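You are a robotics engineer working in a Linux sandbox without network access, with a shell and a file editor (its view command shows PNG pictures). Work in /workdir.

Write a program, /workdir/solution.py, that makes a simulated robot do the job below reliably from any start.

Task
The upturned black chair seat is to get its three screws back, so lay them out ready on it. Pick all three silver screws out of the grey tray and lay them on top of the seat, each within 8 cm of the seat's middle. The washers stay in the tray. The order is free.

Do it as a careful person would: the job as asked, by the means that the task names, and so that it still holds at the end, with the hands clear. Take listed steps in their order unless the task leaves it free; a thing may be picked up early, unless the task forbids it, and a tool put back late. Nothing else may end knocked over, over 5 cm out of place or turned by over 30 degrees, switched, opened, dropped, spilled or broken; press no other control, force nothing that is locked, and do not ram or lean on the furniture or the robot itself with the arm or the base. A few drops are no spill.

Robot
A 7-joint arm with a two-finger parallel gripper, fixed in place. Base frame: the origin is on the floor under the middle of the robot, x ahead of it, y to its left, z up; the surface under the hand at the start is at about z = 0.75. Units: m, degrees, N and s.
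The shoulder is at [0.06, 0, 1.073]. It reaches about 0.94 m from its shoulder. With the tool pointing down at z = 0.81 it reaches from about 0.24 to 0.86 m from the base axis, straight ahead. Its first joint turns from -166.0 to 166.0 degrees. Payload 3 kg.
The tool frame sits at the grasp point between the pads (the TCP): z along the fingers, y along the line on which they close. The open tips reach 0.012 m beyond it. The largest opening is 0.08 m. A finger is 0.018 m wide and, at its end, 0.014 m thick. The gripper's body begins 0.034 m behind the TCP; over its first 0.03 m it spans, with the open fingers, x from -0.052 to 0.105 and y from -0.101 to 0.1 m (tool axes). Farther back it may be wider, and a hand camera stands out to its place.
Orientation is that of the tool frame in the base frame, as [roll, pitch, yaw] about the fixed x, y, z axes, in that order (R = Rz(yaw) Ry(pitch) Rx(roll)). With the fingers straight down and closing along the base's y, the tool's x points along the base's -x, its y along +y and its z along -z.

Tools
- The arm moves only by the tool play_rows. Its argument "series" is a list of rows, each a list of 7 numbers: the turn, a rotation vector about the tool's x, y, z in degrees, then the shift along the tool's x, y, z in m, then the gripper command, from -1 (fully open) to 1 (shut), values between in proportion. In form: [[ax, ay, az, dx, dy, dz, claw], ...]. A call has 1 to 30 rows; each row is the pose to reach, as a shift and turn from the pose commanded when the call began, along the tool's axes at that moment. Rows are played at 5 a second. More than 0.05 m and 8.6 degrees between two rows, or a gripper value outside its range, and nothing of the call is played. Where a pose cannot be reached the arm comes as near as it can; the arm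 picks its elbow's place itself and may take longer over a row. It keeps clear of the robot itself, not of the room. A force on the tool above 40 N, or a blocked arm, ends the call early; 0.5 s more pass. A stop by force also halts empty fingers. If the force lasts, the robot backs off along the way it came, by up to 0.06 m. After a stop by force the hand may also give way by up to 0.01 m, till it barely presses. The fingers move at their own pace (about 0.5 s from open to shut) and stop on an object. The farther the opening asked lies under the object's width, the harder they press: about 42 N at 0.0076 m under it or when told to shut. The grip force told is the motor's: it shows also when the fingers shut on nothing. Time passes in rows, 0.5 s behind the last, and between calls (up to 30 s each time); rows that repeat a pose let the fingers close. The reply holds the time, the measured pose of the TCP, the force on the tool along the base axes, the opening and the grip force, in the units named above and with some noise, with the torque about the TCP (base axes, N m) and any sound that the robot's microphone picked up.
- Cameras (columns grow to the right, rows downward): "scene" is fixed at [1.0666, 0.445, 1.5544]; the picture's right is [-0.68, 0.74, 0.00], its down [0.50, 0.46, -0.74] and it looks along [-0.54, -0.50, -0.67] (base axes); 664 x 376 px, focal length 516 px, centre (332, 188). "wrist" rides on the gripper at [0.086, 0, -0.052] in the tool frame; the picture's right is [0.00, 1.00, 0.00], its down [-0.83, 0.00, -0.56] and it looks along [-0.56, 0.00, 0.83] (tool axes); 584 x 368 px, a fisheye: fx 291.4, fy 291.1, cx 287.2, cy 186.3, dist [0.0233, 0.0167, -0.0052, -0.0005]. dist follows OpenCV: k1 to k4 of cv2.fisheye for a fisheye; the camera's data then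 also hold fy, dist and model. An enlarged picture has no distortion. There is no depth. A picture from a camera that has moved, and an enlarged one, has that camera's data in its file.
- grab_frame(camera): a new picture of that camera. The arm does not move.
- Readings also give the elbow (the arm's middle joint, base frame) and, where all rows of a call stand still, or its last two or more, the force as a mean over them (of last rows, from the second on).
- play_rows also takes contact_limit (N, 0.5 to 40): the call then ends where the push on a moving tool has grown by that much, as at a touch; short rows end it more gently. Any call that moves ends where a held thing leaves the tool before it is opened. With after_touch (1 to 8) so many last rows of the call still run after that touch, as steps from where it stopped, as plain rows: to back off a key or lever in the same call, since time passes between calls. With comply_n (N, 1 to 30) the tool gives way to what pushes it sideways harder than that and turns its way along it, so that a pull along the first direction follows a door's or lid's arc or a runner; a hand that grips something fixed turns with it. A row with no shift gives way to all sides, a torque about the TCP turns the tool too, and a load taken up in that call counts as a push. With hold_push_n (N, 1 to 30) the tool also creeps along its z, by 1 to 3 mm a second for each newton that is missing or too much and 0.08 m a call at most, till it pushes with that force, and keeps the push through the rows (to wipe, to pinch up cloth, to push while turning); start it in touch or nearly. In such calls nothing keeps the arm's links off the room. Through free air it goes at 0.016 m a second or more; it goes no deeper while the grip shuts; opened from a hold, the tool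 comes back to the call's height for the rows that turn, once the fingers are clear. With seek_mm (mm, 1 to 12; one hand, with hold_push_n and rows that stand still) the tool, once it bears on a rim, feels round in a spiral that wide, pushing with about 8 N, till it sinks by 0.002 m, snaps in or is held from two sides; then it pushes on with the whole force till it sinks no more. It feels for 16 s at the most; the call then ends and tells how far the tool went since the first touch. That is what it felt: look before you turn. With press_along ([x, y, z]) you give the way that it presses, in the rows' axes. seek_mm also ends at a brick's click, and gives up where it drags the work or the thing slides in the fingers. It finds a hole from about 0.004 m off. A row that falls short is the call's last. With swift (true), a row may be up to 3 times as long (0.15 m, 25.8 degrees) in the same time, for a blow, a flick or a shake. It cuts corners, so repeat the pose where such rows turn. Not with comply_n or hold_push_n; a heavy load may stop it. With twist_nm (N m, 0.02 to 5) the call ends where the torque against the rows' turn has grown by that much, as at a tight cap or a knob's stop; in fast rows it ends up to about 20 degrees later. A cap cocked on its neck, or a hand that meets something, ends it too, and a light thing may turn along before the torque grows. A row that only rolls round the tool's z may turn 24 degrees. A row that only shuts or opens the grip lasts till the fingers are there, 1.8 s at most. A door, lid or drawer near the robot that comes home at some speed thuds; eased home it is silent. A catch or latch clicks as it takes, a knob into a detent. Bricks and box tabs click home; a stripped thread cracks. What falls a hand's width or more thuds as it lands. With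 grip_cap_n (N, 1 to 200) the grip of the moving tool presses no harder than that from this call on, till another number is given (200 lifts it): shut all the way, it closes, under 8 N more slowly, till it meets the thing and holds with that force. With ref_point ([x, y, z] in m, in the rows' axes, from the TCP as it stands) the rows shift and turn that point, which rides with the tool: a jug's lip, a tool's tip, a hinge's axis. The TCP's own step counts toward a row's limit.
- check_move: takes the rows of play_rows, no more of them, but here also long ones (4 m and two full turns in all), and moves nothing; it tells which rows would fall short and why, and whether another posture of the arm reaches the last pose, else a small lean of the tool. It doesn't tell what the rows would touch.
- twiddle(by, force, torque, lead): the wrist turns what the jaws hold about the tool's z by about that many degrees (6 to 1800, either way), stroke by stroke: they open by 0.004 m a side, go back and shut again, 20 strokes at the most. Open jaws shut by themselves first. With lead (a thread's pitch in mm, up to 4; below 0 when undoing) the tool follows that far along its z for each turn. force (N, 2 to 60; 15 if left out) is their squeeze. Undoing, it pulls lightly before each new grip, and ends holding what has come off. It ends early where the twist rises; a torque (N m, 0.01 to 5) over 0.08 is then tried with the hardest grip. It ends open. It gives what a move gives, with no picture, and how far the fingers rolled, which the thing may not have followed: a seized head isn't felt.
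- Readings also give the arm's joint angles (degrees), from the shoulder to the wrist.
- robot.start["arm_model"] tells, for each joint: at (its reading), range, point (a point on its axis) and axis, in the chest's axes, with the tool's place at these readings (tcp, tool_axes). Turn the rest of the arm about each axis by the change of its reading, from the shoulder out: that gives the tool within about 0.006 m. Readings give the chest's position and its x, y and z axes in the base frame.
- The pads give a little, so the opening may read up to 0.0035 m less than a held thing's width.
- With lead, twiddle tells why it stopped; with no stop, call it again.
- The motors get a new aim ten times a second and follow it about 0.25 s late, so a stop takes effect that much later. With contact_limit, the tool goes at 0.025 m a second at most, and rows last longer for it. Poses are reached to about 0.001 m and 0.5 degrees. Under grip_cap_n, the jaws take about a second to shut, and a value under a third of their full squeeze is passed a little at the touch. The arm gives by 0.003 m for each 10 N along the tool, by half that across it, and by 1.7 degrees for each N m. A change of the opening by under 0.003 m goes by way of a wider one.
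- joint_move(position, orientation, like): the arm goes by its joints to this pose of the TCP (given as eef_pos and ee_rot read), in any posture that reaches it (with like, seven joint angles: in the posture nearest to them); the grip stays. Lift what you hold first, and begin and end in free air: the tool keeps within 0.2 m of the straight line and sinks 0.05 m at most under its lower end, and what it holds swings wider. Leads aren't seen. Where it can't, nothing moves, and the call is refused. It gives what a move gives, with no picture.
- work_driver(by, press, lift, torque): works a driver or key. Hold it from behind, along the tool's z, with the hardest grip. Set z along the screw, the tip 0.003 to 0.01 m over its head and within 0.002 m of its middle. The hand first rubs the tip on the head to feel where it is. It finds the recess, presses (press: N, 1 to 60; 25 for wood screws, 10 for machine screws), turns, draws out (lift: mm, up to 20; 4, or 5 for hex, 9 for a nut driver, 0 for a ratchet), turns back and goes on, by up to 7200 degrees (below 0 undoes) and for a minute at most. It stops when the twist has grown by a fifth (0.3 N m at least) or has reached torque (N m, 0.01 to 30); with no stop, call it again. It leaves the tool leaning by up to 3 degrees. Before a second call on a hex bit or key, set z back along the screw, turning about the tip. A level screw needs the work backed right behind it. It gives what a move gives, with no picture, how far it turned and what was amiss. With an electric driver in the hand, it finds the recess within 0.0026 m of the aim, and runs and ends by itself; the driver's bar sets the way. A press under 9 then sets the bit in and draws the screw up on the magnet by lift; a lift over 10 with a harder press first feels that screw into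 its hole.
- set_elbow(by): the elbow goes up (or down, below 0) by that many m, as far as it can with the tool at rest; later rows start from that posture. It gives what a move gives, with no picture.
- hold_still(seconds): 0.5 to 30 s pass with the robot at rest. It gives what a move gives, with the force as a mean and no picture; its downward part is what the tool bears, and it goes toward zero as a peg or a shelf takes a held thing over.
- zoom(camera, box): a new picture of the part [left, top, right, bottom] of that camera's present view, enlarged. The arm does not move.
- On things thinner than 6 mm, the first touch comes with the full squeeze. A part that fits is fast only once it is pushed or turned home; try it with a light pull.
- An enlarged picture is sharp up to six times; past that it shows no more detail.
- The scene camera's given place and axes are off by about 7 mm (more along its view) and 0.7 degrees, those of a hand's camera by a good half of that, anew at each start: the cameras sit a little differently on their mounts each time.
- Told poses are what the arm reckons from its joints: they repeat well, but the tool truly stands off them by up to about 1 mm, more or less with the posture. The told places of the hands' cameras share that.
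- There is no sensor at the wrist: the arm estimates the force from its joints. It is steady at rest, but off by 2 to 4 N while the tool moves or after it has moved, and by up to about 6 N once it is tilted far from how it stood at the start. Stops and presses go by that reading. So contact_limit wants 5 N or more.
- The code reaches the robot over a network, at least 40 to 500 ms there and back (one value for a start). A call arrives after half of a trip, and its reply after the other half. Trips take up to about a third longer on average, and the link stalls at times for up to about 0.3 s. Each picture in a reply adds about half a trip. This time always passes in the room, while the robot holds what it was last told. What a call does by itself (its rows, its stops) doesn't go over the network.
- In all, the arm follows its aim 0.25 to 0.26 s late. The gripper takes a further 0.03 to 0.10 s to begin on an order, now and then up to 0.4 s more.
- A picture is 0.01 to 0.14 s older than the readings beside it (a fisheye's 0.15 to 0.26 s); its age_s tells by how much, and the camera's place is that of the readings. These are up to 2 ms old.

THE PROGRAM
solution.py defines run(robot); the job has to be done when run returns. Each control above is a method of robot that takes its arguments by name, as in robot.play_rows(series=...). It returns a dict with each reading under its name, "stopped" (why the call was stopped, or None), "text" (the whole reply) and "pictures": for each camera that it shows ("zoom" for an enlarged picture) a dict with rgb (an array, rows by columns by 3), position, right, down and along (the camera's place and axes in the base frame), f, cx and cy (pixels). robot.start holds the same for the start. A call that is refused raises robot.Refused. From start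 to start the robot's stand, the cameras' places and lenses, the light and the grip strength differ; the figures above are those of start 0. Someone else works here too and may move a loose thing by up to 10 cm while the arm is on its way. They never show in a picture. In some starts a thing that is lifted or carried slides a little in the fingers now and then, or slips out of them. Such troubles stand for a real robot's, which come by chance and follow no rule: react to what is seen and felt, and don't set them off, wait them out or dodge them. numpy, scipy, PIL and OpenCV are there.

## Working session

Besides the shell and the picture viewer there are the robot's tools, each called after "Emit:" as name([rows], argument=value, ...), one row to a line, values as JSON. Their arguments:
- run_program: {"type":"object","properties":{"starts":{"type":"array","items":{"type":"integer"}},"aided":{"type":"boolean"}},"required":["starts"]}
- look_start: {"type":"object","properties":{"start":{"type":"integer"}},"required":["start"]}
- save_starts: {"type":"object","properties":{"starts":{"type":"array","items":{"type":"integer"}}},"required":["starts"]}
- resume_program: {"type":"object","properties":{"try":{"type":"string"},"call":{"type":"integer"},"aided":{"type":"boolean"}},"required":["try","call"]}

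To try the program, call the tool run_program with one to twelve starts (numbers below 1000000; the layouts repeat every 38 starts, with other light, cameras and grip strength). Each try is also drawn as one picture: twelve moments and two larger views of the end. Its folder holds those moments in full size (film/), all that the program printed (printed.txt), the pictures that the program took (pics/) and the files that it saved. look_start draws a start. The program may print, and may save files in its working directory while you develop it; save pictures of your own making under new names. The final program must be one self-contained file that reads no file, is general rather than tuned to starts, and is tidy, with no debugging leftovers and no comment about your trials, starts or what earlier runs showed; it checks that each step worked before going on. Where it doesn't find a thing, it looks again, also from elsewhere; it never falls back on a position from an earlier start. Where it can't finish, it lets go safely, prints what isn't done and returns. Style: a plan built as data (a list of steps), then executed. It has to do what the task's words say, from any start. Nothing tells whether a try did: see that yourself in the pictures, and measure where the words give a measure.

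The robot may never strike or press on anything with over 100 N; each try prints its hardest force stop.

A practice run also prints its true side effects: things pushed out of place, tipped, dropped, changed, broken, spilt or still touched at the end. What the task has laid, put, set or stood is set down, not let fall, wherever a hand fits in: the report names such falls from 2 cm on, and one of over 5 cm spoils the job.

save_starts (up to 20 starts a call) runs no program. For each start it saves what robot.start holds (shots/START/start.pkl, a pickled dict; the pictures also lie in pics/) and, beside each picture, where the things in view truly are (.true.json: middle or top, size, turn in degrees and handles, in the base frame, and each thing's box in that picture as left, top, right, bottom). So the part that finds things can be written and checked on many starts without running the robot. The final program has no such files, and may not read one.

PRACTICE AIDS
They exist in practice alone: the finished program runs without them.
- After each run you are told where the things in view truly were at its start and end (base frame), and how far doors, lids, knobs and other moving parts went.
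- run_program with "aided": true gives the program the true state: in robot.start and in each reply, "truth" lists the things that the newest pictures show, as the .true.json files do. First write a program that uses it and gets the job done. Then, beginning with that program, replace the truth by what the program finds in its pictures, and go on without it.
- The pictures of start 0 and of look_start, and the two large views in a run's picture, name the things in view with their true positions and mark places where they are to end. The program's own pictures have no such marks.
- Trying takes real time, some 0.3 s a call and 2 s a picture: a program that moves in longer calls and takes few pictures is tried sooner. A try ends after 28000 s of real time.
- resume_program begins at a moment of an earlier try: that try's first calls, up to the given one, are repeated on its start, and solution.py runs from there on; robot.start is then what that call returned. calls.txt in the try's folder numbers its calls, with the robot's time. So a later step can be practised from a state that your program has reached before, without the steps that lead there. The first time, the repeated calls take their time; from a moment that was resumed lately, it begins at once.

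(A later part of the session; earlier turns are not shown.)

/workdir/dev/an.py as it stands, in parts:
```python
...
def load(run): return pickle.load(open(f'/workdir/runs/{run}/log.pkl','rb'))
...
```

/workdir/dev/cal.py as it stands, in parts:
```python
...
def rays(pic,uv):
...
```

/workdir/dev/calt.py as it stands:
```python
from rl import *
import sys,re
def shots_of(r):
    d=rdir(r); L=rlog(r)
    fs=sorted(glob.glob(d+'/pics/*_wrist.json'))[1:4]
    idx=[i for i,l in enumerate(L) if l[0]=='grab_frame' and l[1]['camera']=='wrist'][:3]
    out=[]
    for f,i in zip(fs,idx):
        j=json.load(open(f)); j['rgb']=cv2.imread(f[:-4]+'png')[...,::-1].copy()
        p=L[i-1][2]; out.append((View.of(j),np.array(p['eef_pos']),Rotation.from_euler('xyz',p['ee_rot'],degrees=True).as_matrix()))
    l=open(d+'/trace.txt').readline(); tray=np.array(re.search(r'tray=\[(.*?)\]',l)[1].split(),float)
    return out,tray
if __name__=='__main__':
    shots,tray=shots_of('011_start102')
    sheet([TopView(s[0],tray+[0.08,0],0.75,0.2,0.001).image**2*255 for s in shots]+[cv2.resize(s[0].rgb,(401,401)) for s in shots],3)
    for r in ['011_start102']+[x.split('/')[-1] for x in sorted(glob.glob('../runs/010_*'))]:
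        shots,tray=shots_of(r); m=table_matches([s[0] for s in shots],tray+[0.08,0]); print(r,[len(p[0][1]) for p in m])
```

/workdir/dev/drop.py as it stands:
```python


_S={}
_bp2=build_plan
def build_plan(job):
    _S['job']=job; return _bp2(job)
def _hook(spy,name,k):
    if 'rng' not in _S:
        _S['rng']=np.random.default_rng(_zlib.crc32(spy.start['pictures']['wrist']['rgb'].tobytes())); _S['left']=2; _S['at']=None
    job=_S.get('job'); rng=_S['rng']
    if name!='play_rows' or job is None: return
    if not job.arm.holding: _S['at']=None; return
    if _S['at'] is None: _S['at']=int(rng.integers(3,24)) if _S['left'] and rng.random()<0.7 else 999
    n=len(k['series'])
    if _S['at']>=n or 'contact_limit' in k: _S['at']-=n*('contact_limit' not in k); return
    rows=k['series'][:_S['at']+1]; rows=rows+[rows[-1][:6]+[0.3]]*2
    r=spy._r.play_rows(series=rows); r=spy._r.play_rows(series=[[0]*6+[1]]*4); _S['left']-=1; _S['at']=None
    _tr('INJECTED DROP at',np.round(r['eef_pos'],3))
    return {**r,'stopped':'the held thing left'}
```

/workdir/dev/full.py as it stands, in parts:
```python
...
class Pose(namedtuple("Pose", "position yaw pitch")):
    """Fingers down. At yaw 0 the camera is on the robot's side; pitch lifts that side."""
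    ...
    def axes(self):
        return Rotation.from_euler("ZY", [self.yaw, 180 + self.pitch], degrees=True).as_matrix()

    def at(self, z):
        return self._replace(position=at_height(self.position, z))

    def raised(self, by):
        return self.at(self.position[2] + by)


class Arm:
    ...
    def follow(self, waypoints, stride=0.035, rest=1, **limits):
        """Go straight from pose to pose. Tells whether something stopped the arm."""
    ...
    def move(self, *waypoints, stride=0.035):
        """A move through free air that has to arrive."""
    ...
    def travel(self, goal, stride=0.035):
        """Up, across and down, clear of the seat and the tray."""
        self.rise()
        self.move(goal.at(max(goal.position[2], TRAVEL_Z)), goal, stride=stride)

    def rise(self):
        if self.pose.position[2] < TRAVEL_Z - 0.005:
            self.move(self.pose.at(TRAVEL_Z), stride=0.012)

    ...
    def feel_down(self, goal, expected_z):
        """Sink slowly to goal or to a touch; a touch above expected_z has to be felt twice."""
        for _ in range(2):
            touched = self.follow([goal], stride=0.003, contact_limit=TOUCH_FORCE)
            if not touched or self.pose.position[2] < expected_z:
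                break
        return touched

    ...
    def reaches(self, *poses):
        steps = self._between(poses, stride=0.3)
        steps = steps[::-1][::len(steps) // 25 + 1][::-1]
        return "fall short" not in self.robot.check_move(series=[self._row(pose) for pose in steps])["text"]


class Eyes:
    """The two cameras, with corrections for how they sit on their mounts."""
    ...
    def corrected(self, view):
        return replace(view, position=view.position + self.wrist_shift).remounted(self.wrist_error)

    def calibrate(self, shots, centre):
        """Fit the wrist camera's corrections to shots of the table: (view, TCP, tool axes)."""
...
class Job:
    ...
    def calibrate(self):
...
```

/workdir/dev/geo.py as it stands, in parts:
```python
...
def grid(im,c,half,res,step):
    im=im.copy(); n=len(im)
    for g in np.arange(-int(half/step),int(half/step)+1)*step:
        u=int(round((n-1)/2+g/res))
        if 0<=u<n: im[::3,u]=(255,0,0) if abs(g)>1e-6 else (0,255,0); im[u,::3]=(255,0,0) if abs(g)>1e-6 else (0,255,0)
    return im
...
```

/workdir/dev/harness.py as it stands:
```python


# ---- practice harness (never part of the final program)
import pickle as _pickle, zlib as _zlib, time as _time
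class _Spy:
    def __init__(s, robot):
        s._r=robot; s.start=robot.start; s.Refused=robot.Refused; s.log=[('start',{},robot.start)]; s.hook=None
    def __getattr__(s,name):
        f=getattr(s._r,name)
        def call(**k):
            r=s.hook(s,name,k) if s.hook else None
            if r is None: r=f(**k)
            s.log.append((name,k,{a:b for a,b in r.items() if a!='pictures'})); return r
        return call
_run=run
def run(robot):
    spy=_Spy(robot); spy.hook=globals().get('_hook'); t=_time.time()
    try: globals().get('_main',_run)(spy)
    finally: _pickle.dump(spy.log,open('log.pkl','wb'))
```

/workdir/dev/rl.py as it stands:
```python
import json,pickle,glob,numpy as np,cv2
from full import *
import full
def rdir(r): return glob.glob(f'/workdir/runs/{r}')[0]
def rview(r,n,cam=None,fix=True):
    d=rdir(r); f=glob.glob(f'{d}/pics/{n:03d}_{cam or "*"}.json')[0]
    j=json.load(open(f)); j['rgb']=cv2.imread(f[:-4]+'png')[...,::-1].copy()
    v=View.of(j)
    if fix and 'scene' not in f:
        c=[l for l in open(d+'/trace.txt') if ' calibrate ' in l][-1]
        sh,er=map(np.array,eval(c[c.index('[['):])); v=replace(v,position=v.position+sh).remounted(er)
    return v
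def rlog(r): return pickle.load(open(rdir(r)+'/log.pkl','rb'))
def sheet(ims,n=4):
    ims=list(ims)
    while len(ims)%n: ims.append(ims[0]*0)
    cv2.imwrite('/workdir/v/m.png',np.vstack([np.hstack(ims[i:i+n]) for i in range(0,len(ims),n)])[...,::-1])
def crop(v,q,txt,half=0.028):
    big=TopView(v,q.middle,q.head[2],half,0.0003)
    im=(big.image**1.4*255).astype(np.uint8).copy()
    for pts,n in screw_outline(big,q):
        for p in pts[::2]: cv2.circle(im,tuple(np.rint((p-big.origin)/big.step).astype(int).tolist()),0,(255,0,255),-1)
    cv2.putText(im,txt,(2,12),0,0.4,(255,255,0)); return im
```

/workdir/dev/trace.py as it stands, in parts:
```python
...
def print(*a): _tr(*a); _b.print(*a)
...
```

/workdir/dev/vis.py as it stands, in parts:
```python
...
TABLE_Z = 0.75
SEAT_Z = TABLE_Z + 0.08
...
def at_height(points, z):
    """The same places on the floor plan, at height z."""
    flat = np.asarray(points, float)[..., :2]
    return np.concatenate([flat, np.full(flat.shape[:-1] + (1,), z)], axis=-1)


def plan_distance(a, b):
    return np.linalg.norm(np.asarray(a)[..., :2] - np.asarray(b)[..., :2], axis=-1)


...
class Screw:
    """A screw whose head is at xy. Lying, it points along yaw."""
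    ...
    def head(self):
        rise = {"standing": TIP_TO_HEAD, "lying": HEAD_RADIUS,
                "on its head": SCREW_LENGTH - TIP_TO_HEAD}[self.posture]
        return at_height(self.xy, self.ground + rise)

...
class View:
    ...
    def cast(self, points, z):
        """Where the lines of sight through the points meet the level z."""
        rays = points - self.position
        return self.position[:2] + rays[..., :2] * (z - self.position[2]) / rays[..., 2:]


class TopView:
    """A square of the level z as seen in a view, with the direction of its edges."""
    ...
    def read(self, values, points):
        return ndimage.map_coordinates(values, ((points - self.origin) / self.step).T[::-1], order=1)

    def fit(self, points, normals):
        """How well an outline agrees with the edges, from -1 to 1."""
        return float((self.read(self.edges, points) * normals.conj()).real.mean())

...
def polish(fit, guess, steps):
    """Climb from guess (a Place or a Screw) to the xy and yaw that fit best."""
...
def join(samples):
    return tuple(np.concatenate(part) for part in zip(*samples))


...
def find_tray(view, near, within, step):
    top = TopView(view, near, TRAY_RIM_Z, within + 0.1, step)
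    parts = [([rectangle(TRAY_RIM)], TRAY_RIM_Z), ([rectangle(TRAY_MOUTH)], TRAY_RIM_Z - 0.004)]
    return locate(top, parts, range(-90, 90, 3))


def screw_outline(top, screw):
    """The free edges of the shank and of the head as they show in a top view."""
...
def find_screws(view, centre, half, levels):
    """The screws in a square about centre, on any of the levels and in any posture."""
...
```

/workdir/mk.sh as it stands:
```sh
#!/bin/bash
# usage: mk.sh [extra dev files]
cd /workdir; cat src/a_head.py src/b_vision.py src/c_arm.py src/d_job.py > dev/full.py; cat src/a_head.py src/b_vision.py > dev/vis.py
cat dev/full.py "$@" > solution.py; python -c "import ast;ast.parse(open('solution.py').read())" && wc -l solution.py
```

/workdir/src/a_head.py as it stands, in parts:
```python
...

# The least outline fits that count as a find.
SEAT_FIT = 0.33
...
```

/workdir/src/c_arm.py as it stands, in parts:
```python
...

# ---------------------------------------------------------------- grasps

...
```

View /workdir/v/m.png

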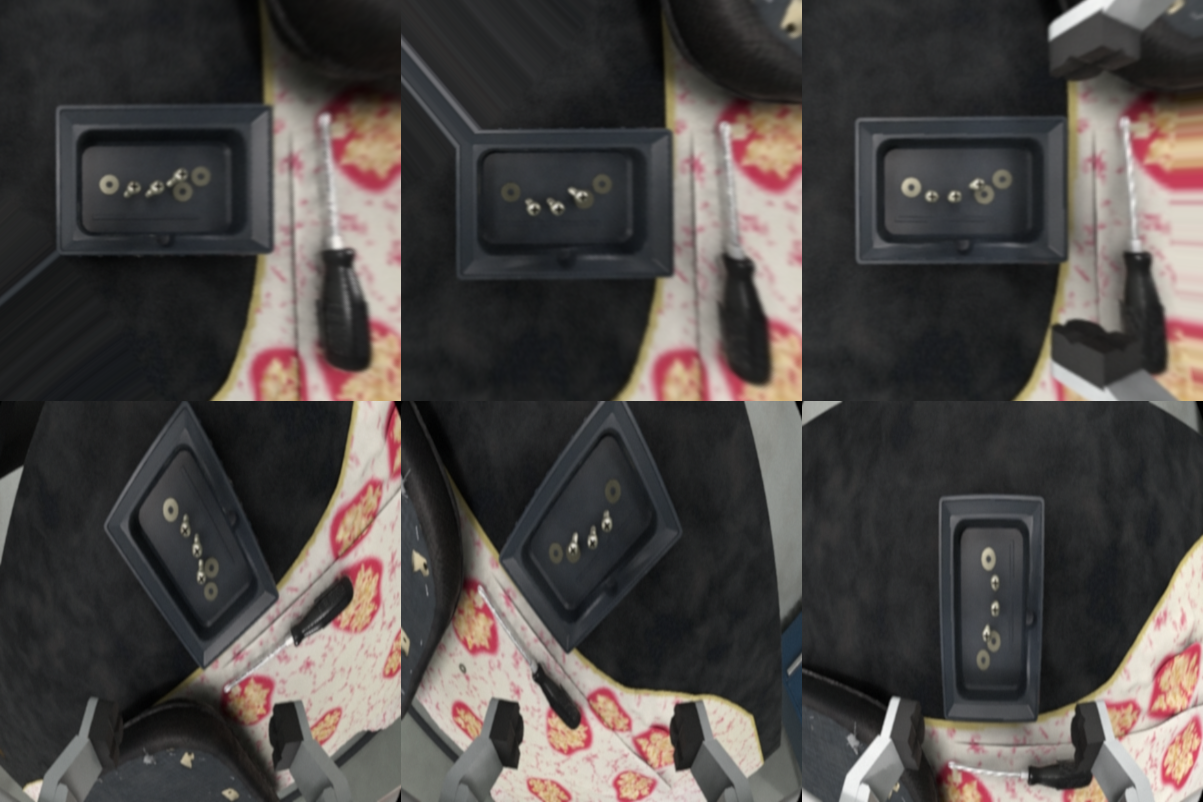

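```bash
cd /workdir/dev && cat > calt2.py <<'E'
from calt import *
def table_matches2(views, centre):
    tops=[TopView(view, centre, TABLE_Z, 0.22, 0.001) for view in views]
    marks=[]
    for top in tops:
        grey=top.image.mean(axis=-1)
        fine=cv2.GaussianBlur(grey,(0,0),1.2)-cv2.GaussianBlur(grey,(0,0),6)
        marks.append(fine/np.sqrt(cv2.GaussianBlur(fine**2,(0,0),4)+1e-6))
    half,reach=15,25
    matches=[]
    for i,j in combinations(range(len(views)),2):
        both=ndimage.minimum_filter(tops[i].seen&tops[j].seen,2*half+1)
        ends=[]
        for row,col in product(range(half+reach,len(both)-half-reach,14),repeat=2):
            if not both[row,col]: continue
            patch=marks[i][row-half:row+half+1,col-half:col+half+1]
            area=marks[j][row-half-reach:row+half+reach+1,col-half-reach:col+half+reach+1]
            sc=cv2.matchTemplate(area,patch,cv2.TM_CCOEFF_NORMED)
            r,c=np.unravel_index(sc.argmax(),sc.shape)
            if sc[r,c]<TH or min(r,c)<3 or max(r,c)>2*reach-3: continue
            around=sc[r-3:r+4,c-3:c+4]
            rim=max(around[[0,-1]].max(),around[:,[0,-1]].max())
            if rim>sc[r,c]-DROP: continue
            w=np.maximum(around-rim,0)
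            fine=np.array(ndimage.center_of_mass(w))[::-1]-3
            ends.append((tops[i].grid[row,col],tops[i].grid[row,col]+0.001*(np.array([c,r])-reach+fine)))
        ends=at_height(np.reshape(ends,(-1,2,2)),TABLE_Z)
        matches.append([(k,(ends[:,n]-views[k].position)@views[k].axes.T) for n,k in enumerate((i,j))])
    return matches
TH=0.5;DROP=0.12
old=full.table_matches
np.set_printoptions(precision=1,suppress=True,linewidth=170)
for r in ['011_start102']+[x.split('/')[-1] for x in sorted(glob.glob('../runs/010_*')+glob.glob('../runs/011_start10[13-6]'))]:
    shots,tray=shots_of(r); o=[]
    for fn in (old,table_matches2):
        M={}
        def rec(v,c): M['m']=fn(v,c); return M['m']
        full.table_matches=rec
        e=Eyes(None)
        try: e.calibrate(shots,tray+[0.08,0])
        except Setback: o.append('FAIL'); continue
        vs=[e.corrected(s[0]) for s in shots]
        g=np.concatenate([np.linalg.norm(np.subtract(*(vs[i].cast(vs[i].position+rays@vs[i].axes,TABLE_Z) for i,rays in pair)),axis=1) for pair in M['m']])
        txt=f'{(g<0.001).sum()}/{len(g)}'
        z=sorted(glob.glob(rdir(r)+'/pics/*_zoom.json'))
        if z:
            v=e.corrected(rview(r,int(z[0].split('/')[-1][:3]),'zoom',False)); t=np.round(find_tray(v,tray,0.05,0.001).xy/0.05)*0.05
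            E=[]
            for d in ((-0.025,0.005),(-0.005,0.005),(0.015,-0.005)):
                q=Screw(t+d,0.,'standing',0.762); top=TopView(v,q.xy,q.head[2],0.02,0.0005,1.3); E.append(polish(partial(screw_fit,top),q,(0.0007,4.)).xy-q.xy)
            txt+=f' err {np.mean(E,0)*1000}'
        o.append(txt+f' {e.wrist_error*1000}')
    print(r[4:],' || '.join(o))
E
python calt2.py
```

```text
start102 FAIL || 354/445 [ 0.7 -0.7  6.1 -2.9 -1.9  8. ]
start51 90/250 err [0.1 0.7] [ 2.9  4.5  1.4  2.9  7.2 -3.2] || 244/364 err [0.2 0.5] [ 2.7  4.7  1.4  2.6  6.6 -3.5]
start52 160/340 err [ 0.1 -0.1] [-2.2 -3.2 -1.3 -1.   4.4 -1.1] || 398/515 err [0.5 0. ] [-1.9 -2.9 -1.3 -1.2  5.1 -1.5]
start53 135/291 err [0.5 0. ] [-2.7 -2.3  0.6 -3.2  3.5 -2.2] || 380/460 err [0.8 0.3] [-2.5 -1.9  0.9 -4.1  2.9 -0. ]
start54 174/363 err [-0.1  0.4] [ 3.9  1.1 -0.4  3.1 -3.9 -1.5] || 434/522 err [0.  0.6] [ 4.   1.   0.5  3.1 -4.6  0.5]
start55 88/222 err [0.4 0.3] [-0.7  3.1 -2.2 -0.3  1.9 -6.2] || 396/486 err [0.2 0.2] [-0.8  2.7 -1.1  0.4  1.4 -6. ]
start56 98/260 err [ 0.2 -0.6] [ 0.8 -0.2 -0.1 -0.7 -5.3  2.2] || 265/392 err [ 0.1 -0.4] [ 1.4 -0.4  0.7 -0.5 -3.6  0.6]
start57 126/305 err [-0.1 -0. ] [-3.1  0.2  8.  -0.8  1.7  0.8] || 389/491 err [0.1 0.2] [-2.8  0.7  8.1 -1.7  1.7  2.5]
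start58 135/316 err [ 0.7 -0.3] [  0.2   0.5 -10.8  -5.2   1.  -14.9] || 348/457 err [ 0.7 -0.3] [ -0.1   0.3 -10.   -4.9  -0.4 -13.2]
start59 135/334 err [0.4 0.1] [ 2.5 -0.8 14.5 -7.8 -8.   1.5] || 336/455 err [0.5 0. ] [ 2.3 -0.7 14.7 -7.6 -9.1  2.5]
start60 101/261 err [ 0.2 -0.9] [-0.6  1.6  3.   8.  -8.5 -3.6] || 391/500 err [ 0.3 -0.6] [-0.1  1.6  3.4  7.9 -7.4 -3.9]
start61 204/410 err [ 0.2 -0.4] [ 3.3  4.8 -1.9 -3.6  2.3 -7. ] || 447/563 err [ 0.6 -0.3] [ 3.6  5.3 -2.1 -4.1  2.5 -6.2]
start62 177/352 err [-0.2  0.7] [-2.3  1.1 -1.4 11.3 -9.3 -1.5] || 380/514 err [-0.1  0.6] [-2.4  1.1 -1.2 11.3 -9.2 -2. ]
start101 64/218 err [ 1.6 -0.6] [ 2.2 -0.2 -9.9 -4.5 -0.3  3. ] || 308/427 err [ 1.  -0.3] [ 2.7 -1.5 -5.  -3.4  0.8  2.6]
start103 188/389 err [ 0.5 -0. ] [-0.4  3.  -4.7 -4.4 -0.4  2.5] || 407/508 err [ 0.2 -0. ] [-0.4  2.4 -3.6 -2.9 -0.   1.5]
start104 85/237 err [ 0.7 -0.1] [ 2.4  4.4 -5.6 -6.4 -3.5 -6.2] || 344/450 err [ 0.8 -0. ] [ 2.4  4.3 -4.4 -6.6 -4.2 -4.5]
start105 125/257 err [ 1.3 -0.8] [-1.4  0.4 -5.7 -1.   8.  -3.3] || 403/504 err [ 1.5 -0.6] [-1.2  0.7 -5.6 -1.4  8.1 -2.3]
start106 138/286 err [0.1 0.7] [ 1.4 -8.1 -2.8  3.   4.8  0.9] || 390/480 err [0.4 0.6] [ 1.3 -7.6 -3.2  2.3  4.8  0.6]
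```

```bash
cd /workdir && python - <<'E'
s=open('src/c_arm.py').read()
a=s.index("def table_matches"); b=s.index("# ---------------------------------------------------------------- grasps")
s=s[:a]+'''def table_grain(top):
    """The fine pattern in a top view, at even contrast."""
    grey = top.image.mean(axis=-1)
    fine = cv2.GaussianBlur(grey, (0, 0), 1.2) - cv2.GaussianBlur(grey, (0, 0), 6)
    return fine / np.sqrt(cv2.GaussianBlur(fine ** 2, (0, 0), 4) + 1e-6)


def patch_shift(first, second, cell):
    """The shift (columns, rows) from a patch of one pattern to its sharp match in another, or None."""
    patch, area = (pattern[tuple(slice(at - half, at + half + 1) for at in cell)]
                   for pattern, half in ((first, PATCH_HALF), (second, PATCH_HALF + PATCH_REACH)))
    scores = cv2.matchTemplate(area, patch, cv2.TM_CCOEFF_NORMED)
    corner = np.unravel_index(scores[3:-3, 3:-3].argmax(), scores[3:-3, 3:-3].shape)
    summit = scores[tuple(slice(at, at + 7) for at in corner)]
    foot = max(summit[::6].max(), summit[:, ::6].max())
    if summit[3, 3] < max(0.5, foot + 0.12):
        return None
    return (np.add(corner, ndimage.center_of_mass(np.maximum(summit - foot, 0))) - PATCH_REACH)[::-1]


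def table_matches(views, centre):
    """For each pair of views, the lines of sight (camera axes) to patches of table that both show."""
    tops = [TopView(view, centre, TABLE_Z, 0.22, 0.001) for view in views]
    grains = [table_grain(top) for top in tops]
    margin = PATCH_HALF + PATCH_REACH
    matches = []
    for i, j in combinations(range(len(views)), 2):
        shared = ndimage.minimum_filter(tops[i].seen & tops[j].seen, 2 * PATCH_HALF + 1)
        cells = product(range(margin, len(shared) - margin, PATCH_HALF), repeat=2)
        shifts = {cell: patch_shift(grains[i], grains[j], cell) for cell in cells if shared[cell]}
        ends = np.reshape([tops[i].grid[cell] + np.outer([0, tops[i].step], shift)
                           for cell, shift in shifts.items() if shift is not None], (-1, 2, 2))
        matches.append([(k, (at_height(ends[:, side], TABLE_Z) - views[k].position) @ views[k].axes.T)
                        for side, k in enumerate((i, j))])
    return matches


'''+s[b:]
open('src/c_arm.py','w').write(s)
s=open('src/a_head.py').read()
s=s.replace("# The least outline","# Patches of table that the wrist camera is checked on (mm).\nPATCH_HALF = 15\nPATCH_REACH = 30\n\n# The least outline")
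open('src/a_head.py','w').write(s)
E
./mk.sh dev/trace.py dev/drop.py dev/harness.py; cd dev; python calt2.py | cut -c1-150 | head -5; cd ..; cut -c1-210 runs/011_start105/trace.txt | grep -v "overview\|approach"; python - <<'E'
import pickle
L=pickle.load(open('/workdir/runs/011_start105/log.pkl','rb'))
for i,(n,k,r) in enumerate(L):
    if n=='play_rows' and r['stopped']: print(i,k.get('contact_limit'),r['stopped'][:130],r['eef_pos'],r['wrist_force'])
E
```

```text
1133 solution.py
start102 294/392 [ 0.7 -0.8  6.1 -2.9 -1.9  8. ] || 354/445 [ 0.7 -0.7  6.1 -2.9 -1.9  8. ]
start51 226/324 err [0.2 0.5] [ 2.6  4.7  1.4  2.6  6.3 -3.4] || 244/364 err [0.2 0.5] [ 2.7  4.7  1.4  2.6  6.6 -3.5]
start52 325/419 err [0.4 0. ] [-1.9 -3.  -1.3 -1.1  5.1 -1.6] || 398/515 err [0.5 0. ] [-1.9 -2.9 -1.3 -1.2  5.1 -1.5]
start53 325/392 err [0.8 0.3] [-2.5 -1.9  0.9 -4.1  3.2 -0.4] || 380/460 err [0.8 0.3] [-2.5 -1.9  0.9 -4.1  2.9 -0. ]
start54 374/463 err [0.  0.6] [ 4.   1.   0.5  3.1 -4.7  0.7] || 434/522 err [0.  0.6] [ 4.   1.   0.5  3.1 -4.6  0.5]
[1 survey 2s tcp [0.445 0.259 1.086] w 0.0801] tray=[0.51  0.279] 0 0.67 seat=[ 0.833 -0.026] -0 0.72 shift=[0. 0.]
[7 calibrate 0s tcp [0.55  0.279 0.94 ] w 0.0801] [[-0.00095, -0.00063, 0.0], [-0.00153, 0.00026, -0.00539, -0.00087, 0.00756, -0.00304]]
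[13 find_screw 6s tcp [0.541 0.299 0.89 ] w 0.0801] standing [0.4964 0.3042 0.775 ] yaw -2 s 0.96 grasp yaw -2 p 0 open 0.024 e2e False cost -4.6
[18 grip 0s tcp [0.496 0.304 0.787] w 0.0104] 
INJECTED DROP at [0.495 0.304 0.844]
[19 lift 0s tcp [0.495 0.304 0.844] w 0.0000] 
Setback in 'lift the screw': the screw slipped out of the fingers
[26 find_screw 5s tcp [0.531 0.323 0.89 ] w 0.0801] standing [0.4759 0.3045 0.775 ] yaw -1 s 0.96 grasp yaw 14 p 0 open 0.024 e2e False cost -4.8
[31 grip 0s tcp [0.476 0.304 0.787] w 0.0104] 
INJECTED DROP at [0.476 0.304 0.856]
[32 lift 0s tcp [0.476 0.304 0.856] w 0.0000] 
Setback in 'lift the screw': the screw slipped out of the fingers
[39 find_screw 5s tcp [0.535 0.276 0.891] w 0.0801] standing [0.4765 0.3029 0.775 ] yaw 2 s 0.84 grasp yaw 17 p 0 open 0.024 e2e False cost -4.2
[44 grip 0s tcp [0.477 0.303 0.786] w 0.0101] 
[45 lift 0s tcp [0.476 0.303 0.89 ] w 0.0101] 
[49 carry 1s tcp [ 0.826 -0.055  0.889] w 0.0101] tray=[0.501 0.299] 0 0.84 seat=[ 0.829 -0.017] -0 0.70 shift=[-0.004  0.01 ]
[54 lay 0s tcp [ 0.812 -0.055  0.891] w 0.0204] 
[59 inspect 1s tcp [ 0.818 -0.017  0.955] w 0.0801] [('ly', [0.819, -0.056], 0.7)]
[62 find_screw 5s tcp [0.535 0.276 0.888] w 0.0801] standing [0.5157 0.2938 0.775 ] yaw 0 s 0.88 grasp yaw -60 p 0 open 0.024 e2e False cost -3.6
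[67 grip 0s tcp [0.515 0.294 0.787] w 0.0101] 
[68 lift 0s tcp [0.516 0.294 0.89 ] w 0.0101] 
[71 carry 1s tcp [ 0.825 -0.019  0.89 ] w 0.0101] tray=[0.5 0.3] -0 0.84 seat=[ 0.828 -0.018] -0 0.70 shift=[-0.005  0.009]
[76 lay 0s tcp [ 0.814 -0.018  0.89 ] w 0.0204] 
[81 inspect 1s tcp [ 0.819 -0.016  0.955] w 0.0801] [('ly', [0.819, -0.056], 0.71), ('ly', [0.82, -0.018], 0.67)]
[84 find_screw 5s tcp [0.534 0.276 0.891] w 0.0801] lying [0.5009 0.3076 0.7664] yaw 211 s 0.76 grasp yaw 61 p 0 open 0.027 e2e False cost 1.7
[89 grip 0s tcp [0.509 0.312 0.776] w 0.0101] 
[90 lift 0s tcp [0.509 0.313 0.89 ] w 0.0101] 
[93 carry 1s tcp [0.825 0.018 0.889] w 0.0101] tray=[0.501 0.299] -0 0.84 seat=[ 0.829 -0.017] -0 0.70 shift=[-0.005  0.009]
[97 lay 0s tcp [0.825 0.018 0.89 ] w 0.0230] 
[102 inspect 1s tcp [ 0.82  -0.017  0.955] w 0.0801] [('ly', [0.817, 0.021], 0.86), ('ly', [0.82, -0.017], 0.71), ('ly', [0.819, -0.056], 0.71)]
[104 check_washers 1s tcp [0.54  0.298 0.89 ] w 0.0801] 
[109 inspect 1s tcp [ 0.819 -0.017  0.955] w 0.0801] [('ly', [0.817, 0.02], 0.88), ('ly', [0.819, -0.056], 0.7), ('ly', [0.82, -0.018], 0.67)]
[110 withdraw 0s tcp [ 0.819 -0.017  1.03 ] w 0.0801] 
Done: 3 screws lie on the seat, 4.1, 0.9, 3.9 cm from its middle.
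19 None the held thing left [0.4954, 0.3044, 0.8443] [-2.4, -1.7, 0.9]
32 None the held thing left [0.4762, 0.3044, 0.8556] [-0.5, 0.0, 2.9]
51 6.0 stopped in row 9: the force on the tool changed by as much as was asked; the commanded pose now lies on the row's line, as far alo [0.8256, -0.0549, 0.8543] [-2.6, -1.4, 2.5]
53 None stopped in row 2: the force on the tool passed its limit at 40 N (the readings are from after the stop); the commanded pose is now [0.8126, -0.0548, 0.8427] [-1.8, -0.1, 0.9]
73 6.0 stopped in row 9: the force on the tool changed by as much as was asked; the commanded pose now lies on the row's line, as far alo [0.8255, -0.0189, 0.8545] [-0.6, -0.6, 0.9]
95 6.0 stopped in row 12: the force on the tool changed by as much as was asked; the commanded pose now lies on the row's line, as far al [0.8248, 0.018, 0.844] [-1.5, 0.3, 2.1]
```

```bash
cd /workdir; cut -c1-200 runs/011_start106/trace.txt | grep -v "overview" | head -48; echo;  cut -c1-200 runs/011_start104/trace.txt | grep  "DROP\|find_screw\|grip\|Setb" | head -32
```

```text
[1 survey 2s tcp [ 0.505 -0.005  1.085] w 0.0800] tray=[0.513 0.287] 0 0.70 seat=[ 0.826 -0.034] 0 0.55 shift=[0. 0.]
[7 calibrate 0s tcp [0.553 0.287 0.94 ] w 0.0800] [[-0.00124, 0.00017, 0.0], [0.00145, -0.00803, -0.00322, 0.00298, 0.00529, 6e-05]]
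[13 find_screw 6s tcp [0.539 0.3   0.89 ] w 0.0800] standing [0.4952 0.3057 0.775 ] yaw 2 s 0.94 grasp yaw 2 p 0 open 0.024 e2e False cost -4.6
[15 approach 0s tcp [0.495 0.305 0.845] w 0.0235] 
[18 grip 0s tcp [0.496 0.306 0.787] w 0.0106] 
[19 lift 0s tcp [0.495 0.306 0.89 ] w 0.0106] 
INJECTED DROP at [0.561 0.234 0.89 ]
[21 carry 0s tcp [0.561 0.234 0.89 ] w 0.0000] tray=[0.499 0.3  ] 0 0.85 seat=[ 0.828 -0.014] 0 0.71 shift=[0.003 0.02 ]
Setback in 'carry the screw to the seat': the screw slipped out of the fingers
[27 find_screw 7s tcp [0.592 0.26  0.89 ] w 0.0800] standing [0.5145 0.2957 0.775 ] yaw -3 s 0.86 grasp yaw 12 p 0 open 0.024 e2e False cost -4.3
[29 approach 0s tcp [0.514 0.296 0.845] w 0.0260] 
[32 grip 0s tcp [0.515 0.296 0.787] w 0.0102] 
INJECTED DROP at [0.514 0.296 0.879]
[33 lift 0s tcp [0.514 0.296 0.879] w 0.0000] 
Setback in 'lift the screw': the screw slipped out of the fingers
[40 find_screw 5s tcp [0.532 0.278 0.89 ] w 0.0800] standing [0.4754 0.3057 0.775 ] yaw 4 s 0.85 grasp yaw 19 p 0 open 0.024 e2e False cost -4.2
[42 approach 0s tcp [0.475 0.306 0.845] w 0.0240] 
[45 grip 0s tcp [0.476 0.305 0.788] w 0.0102] 
[46 lift 0s tcp [0.475 0.305 0.89 ] w 0.0102] 
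[50 carry 1s tcp [ 0.824 -0.05   0.89 ] w 0.0102] tray=[0.499 0.301] 0 0.84 seat=[ 0.828 -0.013] 0 0.72 shift=[0.002 0.021]
[55 lay 0s tcp [ 0.811 -0.051  0.89 ] w 0.0203] 
[60 inspect 1s tcp [ 0.817 -0.014  0.954] w 0.0800] [('ly', [0.818, -0.051], 0.72)]
[63 find_screw 5s tcp [0.605 0.204 0.89 ] w 0.0800] lying [0.5152 0.2751 0.7664] yaw 223 s 0.69 grasp yaw 58 p 0 open 0.025 e2e False cost 1.4
[65 approach 0s tcp [0.525 0.286 0.845] w 0.0260] 
[68 grip 0s tcp [0.525 0.286 0.776] w 0.0098] 
[69 lift 0s tcp [0.525 0.286 0.89 ] w 0.0098] 
[72 carry 1s tcp [ 0.824 -0.015  0.891] w 0.0098] tray=[0.499 0.3  ] -0 0.70 seat=[ 0.828 -0.013] 0 0.72 shift=[0.002 0.02 ]
[76 lay 0s tcp [ 0.824 -0.015  0.89 ] w 0.0218] 
[81 inspect 1s tcp [ 0.818 -0.011  0.954] w 0.0794] [('ly', [0.81, -0.009], 0.9), ('ly', [0.818, -0.051], 0.71)]
Setback in 'inspect the screws on the seat': a screw does not lie where it should
[89 find_screw 7s tcp [ 0.815 -0.026  0.955] w 0.0794] lying [ 0.8086 -0.0085  0.8344] yaw 148 s 0.87 grasp yaw -32 p 0 open 0.024 e2e False cost -3.8
[91 approach 0s tcp [ 0.818 -0.013  0.889] w 0.0245] 
[93 grip 0s tcp [ 0.817 -0.014  0.844] w 0.0103] 
[94 lift 0s tcp [ 0.817 -0.014  0.89 ] w 0.0103] 
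[97 carry 1s tcp [ 0.824 -0.016  0.89 ] w 0.0103] tray=[0.499 0.3  ] -0 0.70 seat=[ 0.829 -0.014] 0 0.71 shift=[0.004 0.019]
[101 lay 0s tcp [ 0.825 -0.016  0.89 ] w 0.0202] 
[106 inspect 1s tcp [ 0.819 -0.012  0.955] w 0.0800] [('ly', [0.817, -0.015], 0.84), ('ly', [0.819, -0.051], 0.72)]
[123 find_screw 20s tcp [ 0.802 -0.175  0.956] w 0.0800] on its head [ 0.7531 -0.2174  0.843 ] yaw -1 s 0.50 grasp yaw -1 p 0 open 0.024 e2e False cost -2.4
[125 approach 0s tcp [ 0.753 -0.218  0.9  ] w 0.0240] 
Setback in 'approach the screw': the screw is not where it was seen
[147 find_screw 27s tcp [ 0.729 -0.094  0.955] w 0.0797] on its head [ 0.7985 -0.0181  0.843 ] yaw 4 s 0.40 grasp yaw -41 p 0 open 0.024 e2e False cost -1.5
[149 approach 0s tcp [ 0.798 -0.017  0.899] w 0.0244] 
Setback in 'approach the screw': the screw is not where it was seen
[202 find_screw 73s tcp [0.54  0.482 0.89 ] w 0.0800] on its head [ 0.7985 -0.0181  0.843 ] yaw 4 s 0.40 grasp yaw -41 p 0 open 0.024 e2e False cost -1.5
Setback in 'find a screw': no screw to be seen that the fingers can get at
[220 find_screw 20s tcp [ 0.73  -0.088  0.956] w 0.0800] on its head [ 0.8074 -0.0155  0.843 ] yaw -2 s 0.55 grasp yaw 28 p 0 open 0.024 e2e False cost -2.4
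[222 approach 0s tcp [ 0.808 -0.016  0.9  ] w 0.0238] 
[225 grip 0s tcp [ 0.808 -0.015  0.855] w 0.0240] 

[13 find_screw 6s tcp [0.541 0.348 0.89 ] w 0.0800] standing [0.4956 0.3551 0.775 ] yaw 1 s 0.94 grasp yaw 1 p 0 open 0.024 e2e False cost -4.5
[18 grip 0s tcp [0.495 0.356 0.787] w 0.0103] 
[36 find_screw 5s tcp [0.541 0.349 0.89 ] w 0.0796] standing [0.5155 0.3446 0.775 ] yaw 7 s 0.90 grasp yaw 22 p 0 open 0.024 e2e False cost -4.5
[41 grip 0s tcp [0.516 0.344 0.787] w 0.0101] 
INJECTED DROP at [0.515 0.344 0.867]
Setback in 'lift the screw': the screw slipped out of the fingers
[49 find_screw 5s tcp [0.531 0.374 0.891] w 0.0800] standing [0.4752 0.3555 0.775 ] yaw -4 s 0.96 grasp yaw 11 p 0 open 0.024 e2e False cost -4.7
[54 grip 0s tcp [0.475 0.355 0.787] w 0.0101] 
INJECTED DROP at [0.598 0.242 0.89 ]
Setback in 'carry the screw to the seat': the screw slipped out of the fingers
[65 find_screw 9s tcp [0.533 0.325 0.89 ] w 0.0800] lying [0.5468 0.3441 0.7664] yaw -6 s 0.60 grasp yaw -6 p 0 open 0.024 e2e False cost 1.3
[70 grip 0s tcp [0.537 0.345 0.777] w 0.0101] 
[131 find_screw 60s tcp [0.819 0.047 0.955] w 0.0800] lying [0.5468 0.3441 0.7664] yaw -6 s 0.60 grasp yaw -6 p 0 open 0.024 e2e False cost 1.3
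Setback in 'find a screw': no screw to be seen that the fingers can get at
[157 find_screw 41s tcp [0.588 0.42  0.889] w 0.0800] lying [0.6732 0.4166 0.7544] yaw -3 s 0.47 grasp yaw -3 p 0 open 0.024 e2e False cost -2.2
Setback in 'approach the screw': the screw is not where it was seen
[211 find_screw 67s tcp [0.82  0.042 0.956] w 0.0800] lying [0.6732 0.4166 0.7544] yaw -3 s 0.47 grasp yaw -3 p 0 open 0.024 e2e False cost -2.2
Setback in 'find a screw': no screw to be seen that the fingers can get at
[260 find_screw 59s tcp [0.82  0.037 0.954] w 0.0800] lying [0.6732 0.4166 0.7544] yaw -3 s 0.47 grasp yaw -3 p 0 open 0.024 e2e False cost -2.2
Setback in 'find a screw': no screw to be seen that the fingers can get at
[309 find_screw 61s tcp [0.819 0.047 0.956] w 0.0800] lying [0.6732 0.4166 0.7544] yaw -3 s 0.47 grasp yaw -3 p 0 open 0.024 e2e False cost -2.2
Setback in 'find a screw': no screw to be seen that the fingers can get at
[335 find_screw 45s tcp [0.588 0.419 0.89 ] w 0.0800] lying [0.6728 0.4166 0.7544] yaw -3 s 0.45 grasp yaw -3 p 0 open 0.024 e2e False cost -2.0
[338 grip 0s tcp [0.662 0.418 0.788] w 0.0239] 
Setback in 'grip the screw': the fingers met something on their way down
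[390 find_screw 67s tcp [0.819 0.042 0.955] w 0.0800] lying [0.6728 0.4166 0.7544] yaw -3 s 0.45 grasp yaw -3 p 0 open 0.024 e2e False cost -2.0
Setback in 'find a screw': no screw to be seen that the fingers can get at
[439 find_screw 60s tcp [0.82  0.037 0.956] w 0.0800] lying [0.6728 0.4166 0.7544] yaw -3 s 0.45 grasp yaw -3 p 0 open 0.024 e2e False cost -2.0
Setback in 'find a screw': no screw to be seen that the fingers can get at
[488 find_screw 57s tcp [0.818 0.047 0.955] w 0.0800] lying [0.6728 0.4166 0.7544] yaw -3 s 0.45 grasp yaw -3 p 0 open 0.024 e2e False cost -2.0
Setback in 'find a screw': no screw to be seen that the fingers can get at
[537 find_screw 54s tcp [0.82  0.034 0.955] w 0.0800] lying [0.6728 0.4166 0.7544] yaw -3 s 0.45 grasp yaw -3 p 0 open 0.024 e2e False cost -2.0
```

```bash
cd /workdir && cat > dev/touch.py <<'E'


def _main(robot):
    arm=Arm(robot); T=robot.start['truth']
    seat=np.array([t for t in T if t['name']=='chair seat centre'][0]['top'])[:2]+[-0.015,0.015]
    arm.opening=0.024
    def side(yaw,pitch,z,dy=-0.02,x0=-0.37):
        p=Pose(np.array([seat[0]+x0,seat[1]+dy,z]),yaw,pitch)
        if not arm.reaches(p.at(0.9),p): print('no reach',yaw,pitch); return
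        arm.travel(p.at(0.9)); arm.move(p.raised(0.03)); t=arm.feel_down(p,0)
        if t: print('floor touch',yaw,pitch,arm.pose.position.round(4)); return
        t=arm.follow([p._replace(position=p.position+[0.125,0,0])],stride=0.003,contact_limit=6)
        print('side',yaw,pitch,z,t,(arm.pose.position[:2]-seat).round(4),robot.log[-1][2]['wrist_force'],robot.log[-1][2]['torque'])
        if (yaw,pitch) in ((180,45),(0,0)): robot.grab_frame(camera='scene')
        arm.move(p)
    def floor(yaw,pitch):
        p=Pose(np.array([seat[0]-0.38,seat[1]-0.02,0.755]),yaw,pitch)
        arm.travel(p.at(0.9)); arm.move(p.at(0.83)); t=arm.feel_down(p,0); print('floor',yaw,pitch,t,arm.pose.position[2].round(4),robot.log[-1][2]['torque'])
    side(0,0,0.7645); side(0,0,0.805); side(0,0,0.835); side(0,-18,0.767); floor(0,-30); floor(0,-40)
    side(90,0,0.7645,x0=-0.39)
    side(180,35,0.768); side(180,45,0.768); floor(180,50); floor(180,60); side(180,55,0.768)
    arm.rise(); robot.grab_frame(camera='scene')
E
./mk.sh dev/touch.py dev/harness.py
```

```text
1112 solution.py
```

Emit:
run_program(starts=[1], aided=true)

```text
start 1: the program crashed; ended at 73 s after 38 calls; force stops 0; side effects: none; picture: runs/012_start1/film.png
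truly, at the start (base frame, m): screw middle [0.425, 0.305, 0.775], turned -90.0 degrees; chair seat centre top [0.793, -0.033, 0.83], turned -90.0 degrees; screw middle [0.445, 0.305, 0.775], turned -90.0 degrees; screw middle [0.465, 0.295, 0.775], turned -90.0 degrees; chair seat middle [0.778, -0.018, 0.79], turned -90.0 degrees; flat screwdriver middle [0.768, -0.292, 0.764], turned 6.0 degrees
truly, at the end (base frame, m): screw middle [0.425, 0.305, 0.775], turned -90.0 degrees; chair seat centre top [0.793, -0.033, 0.83], turned -90.0 degrees; screw middle [0.445, 0.305, 0.775], turned -90.0 degrees; screw middle [0.465, 0.295, 0.775], turned -90.0 degrees; washer middle [0.408, 0.296, 0.763], turned -30.0 degrees; washer middle [0.493, 0.289, 0.763], turned -50.0 degrees; screw tray middle [0.45, 0.3, 0.77], turned -90.0 degrees; washer middle [0.476, 0.303, 0.763], turned -70.0 degrees; chair seat middle [0.778, -0.018, 0.79], turned -90.0 degrees; flat screwdriver middle [0.768, -0.292, 0.764], turned 6.0 degrees
side 0 0 0.7645 True [-0.3114 -0.0204] [-6.4, 0.1, 2.2] [-0.25, -0.75, 0.09]
side 0 0 0.805 True [-0.2694 -0.0205] [-3.3, -0.3, -2.7] [-0.02, -0.42, 0.09]
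side 0 0 0.835 True [-0.2684 -0.0202] [-4.4, -0.4, 2.3] [-0.16, -0.4, 0.07]
side 0 -18 0.767 True [-0.2949 -0.0197] [-2.0, -1.9, -1.3] [0.08, -0.26, 0.3]
Traceback (most recent call last):
  File "solution.py", line 1111, in run
    try: globals().get('_main',_run)(spy)
         ~~~~~~~~~~~~~~~~~~~~~~~~~~~^^^^^
  File "solution.py", line 1090, in _main
    side(0,0,0.7645); side(0,0,0.805); side(0,0,0.835); side(0,-18,0.767); floor(0,-30); floor(0,-40)
                                                                           ~~~~~^^^^^^^
  File "solution.py", line 1089, in floor
    arm.travel(p.at(0.9)); arm.move(p.at(0.83)); t=arm.feel_down(p,0); print('floor',yaw,pitch,t,arm.pose.position[2].round(4),robot.log[-1][2]['torque'])
                           ~~~~~~~~^^^^^^^^^^^^
  File "solution.py", line 530, in move
    raise Setback("the arm fell short of its goal")
<run_path>.Setback: the arm fell short of its goal
```

```bash
cd /workdir && python - <<'E'
s=open('dev/touch.py').read()
a=s.index("    side(0,0,0.7645)")
s=s[:a]+'''    for f,a in ((side,(90,0,0.7645,-0.02,-0.39)),(side,(170,35,0.768)),(side,(170,45,0.768)),(floor,(170,50)),(floor,(170,60)),(side,(170,55,0.768)),(side,(0,-25,0.768)),(side,(0,-32,0.768))):
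        try: f(*a)
        except Setback as e: print(a,e,robot.log[-1][2]['text'][-400:]); arm.follow([arm.pose.at(0.92)])
    arm.rise(); robot.grab_frame(camera='scene')
'''
s=s.replace("(180,45),(0,0)","(170,45),(90,0)")
open('dev/touch.py','w').write(s)
E
./mk.sh dev/touch.py dev/harness.py
```

```text
1112 solution.py
```

Emit:
run_program(starts=[2], aided=true)

```text
start 2: the program ran to its end; ended at 127 s after 56 calls; force stops 0; side effects: none; picture: runs/013_start2/film.png
truly, at the start (base frame, m): screw middle [0.475, 0.355, 0.775], turned -90.0 degrees; chair seat centre top [0.843, 0.017, 0.83], turned -90.0 degrees; screw middle [0.495, 0.355, 0.775], turned -90.0 degrees; screw middle [0.515, 0.345, 0.775], turned -90.0 degrees; washer middle [0.458, 0.346, 0.763], turned -30.0 degrees; screw tray middle [0.5, 0.35, 0.77], turned -90.0 degrees; washer middle [0.526, 0.353, 0.763], turned -70.0 degrees; washer middle [0.543, 0.339, 0.763], turned -50.0 degrees
truly, at the end (base frame, m): chair seat centre top [0.843, 0.017, 0.83], turned -90.0 degrees; screw middle [0.495, 0.355, 0.775], turned -90.0 degrees; screw middle [0.515, 0.345, 0.775], turned -90.0 degrees; washer middle [0.458, 0.346, 0.763], turned -30.0 degrees; washer middle [0.543, 0.339, 0.763], turned -50.0 degrees; screw tray middle [0.5, 0.35, 0.77], turned -90.0 degrees; washer middle [0.526, 0.353, 0.763], turned -70.0 degrees; chair seat middle [0.828, 0.032, 0.79], turned -90.0 degrees; flat screwdriver middle [0.818, -0.242, 0.764], turned 6.0 degrees
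side 90 0 0.7645 True [-0.3599 -0.0203] [-0.9, 1.8, 2.8] [-0.22, -0.23, 0.07]
side 170 35 0.768 True [-0.2641 -0.0195] [0.5, 0.8, 0.2] [-0.11, -0.04, -0.06]
side 170 45 0.768 True [-0.2571 -0.0196] [-0.7, -1.6, 3.0] [0.22, -0.05, 0.3]
floor 170 50 True 0.7651 [-0.06, -0.07, -0.13]
floor 170 60 True 0.7725 [0.0, 0.24, 0.09]
side 170 55 0.768 True [-0.2571 -0.0191] [1.0, 0.6, 1.3] [-0.07, 0.18, 0.01]
no reach 0 -25
side 0 -32 0.768 True [-0.2744 -0.0201] [0.5, 0.9, 1.4] [-0.23, 0.25, 0.07]
```

```bash
cd /workdir/dev && cat > insp.py <<'E'
from rl import *
import re
rows=[]
for d in sorted(glob.glob('../runs/010_*')):
    r=d.split('/')[-1]; zs=sorted(int(f.split('/')[-1][:3]) for f in glob.glob(d+'/pics/*_zoom.json'))
    l=[l for l in open(d+'/trace.txt') if ' inspect ' in l][-1]
    for post,xy,s in eval(l[l.index('[(')  :]): rows.append((s,r,zs[-1],xy))
rows.sort(); ims=[]
for s,r,n,xy in rows[:8]:
    v=rview(r,n,'zoom'); f=find_screws(v,np.array(xy),0.03,[(SEAT_Z,lambda p:np.ones(p.shape[:-1],bool))]); q=min(f,key=lambda q:plan_distance(q.middle,xy))
    top=TopView(v,q.xy,q.head[2],0.04,0.0005,1.3)
    ims.append(crop(v,q,f'{s} {q.score:.2f} '+' '.join(f'{top.fit(*p):.2f}' for p in screw_outline(top,q)),0.02))
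ims=[cv2.resize(i,(190,190)) for i in ims]
sheet(ims,8)
E
python insp.py
```

```text
Traceback (most recent call last):
  File "/workdir/dev/insp.py", line 10, in <module>
    v=rview(r,n,'zoom'); f=find_screws(v,np.array(xy),0.03,[(SEAT_Z,lambda p:np.ones(p.shape[:-1],bool))]); q=min(f,key=lambda q:plan_distance(q.middle,xy))
                                                                                                              ~~~^^^^^^^^^^^^^^^^^^^^^^^^^^^^^^^^^^^^^^^^^^^
ValueError: min() iterable argument is empty
```

View /workdir/v/m.png

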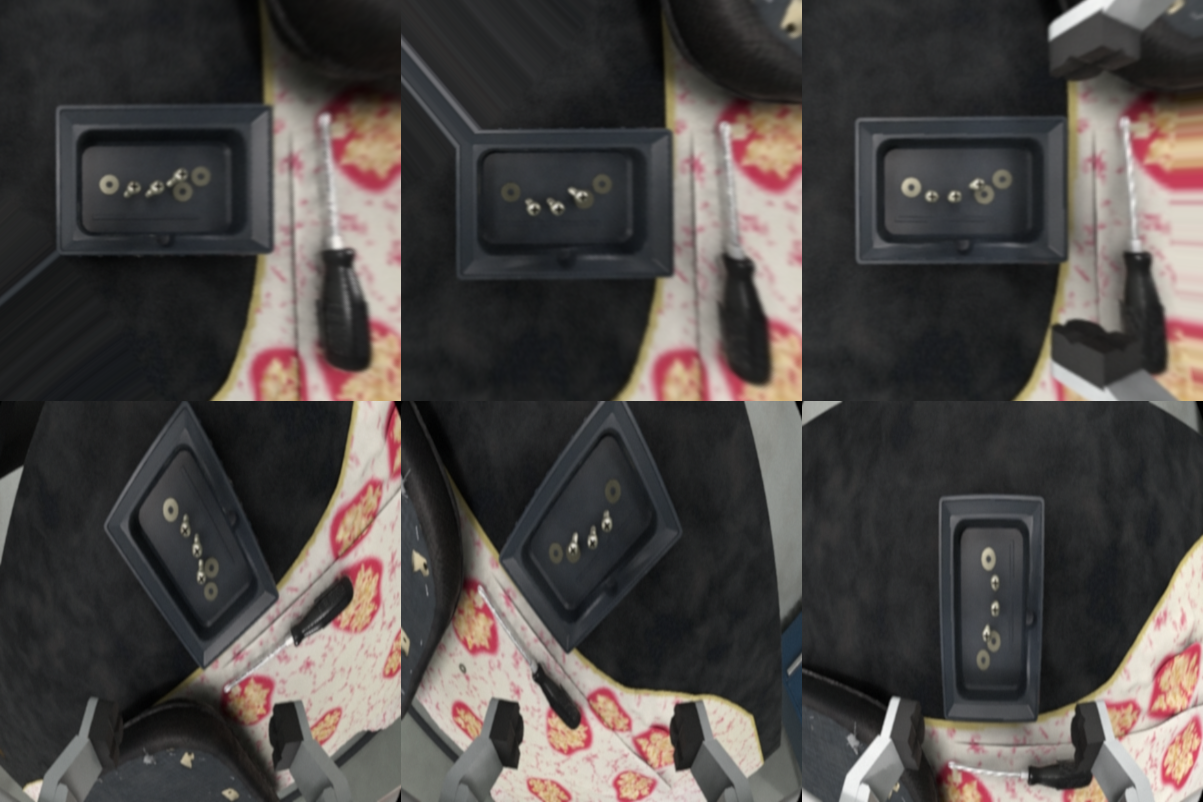

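```bash
cd /workdir/dev && python - <<'E'
s=open('insp.py').read()
s=s.replace("f=find_screws(v,np.array(xy),0.03,[(SEAT_Z,lambda p:np.ones(p.shape[:-1],bool))]); q=min(f,key=lambda q:plan_distance(q.middle,xy))","q=Screw(np.array(xy)-[0.01,0],0.,'lying',SEAT_Z)")
s=s.replace("    ims.append(crop","    q=max((polish(partial(screw_fit,top),replace(q,yaw=y,xy=q.xy+[dx,0]),(0.0005,4.)) for y in (-10,0,10) for dx in (-0.002,0,0.002)),key=lambda q:q.score)\n    ims.append(crop")
open('insp.py','w').write(s)
E
python insp.py
```

```text
(no output)
```

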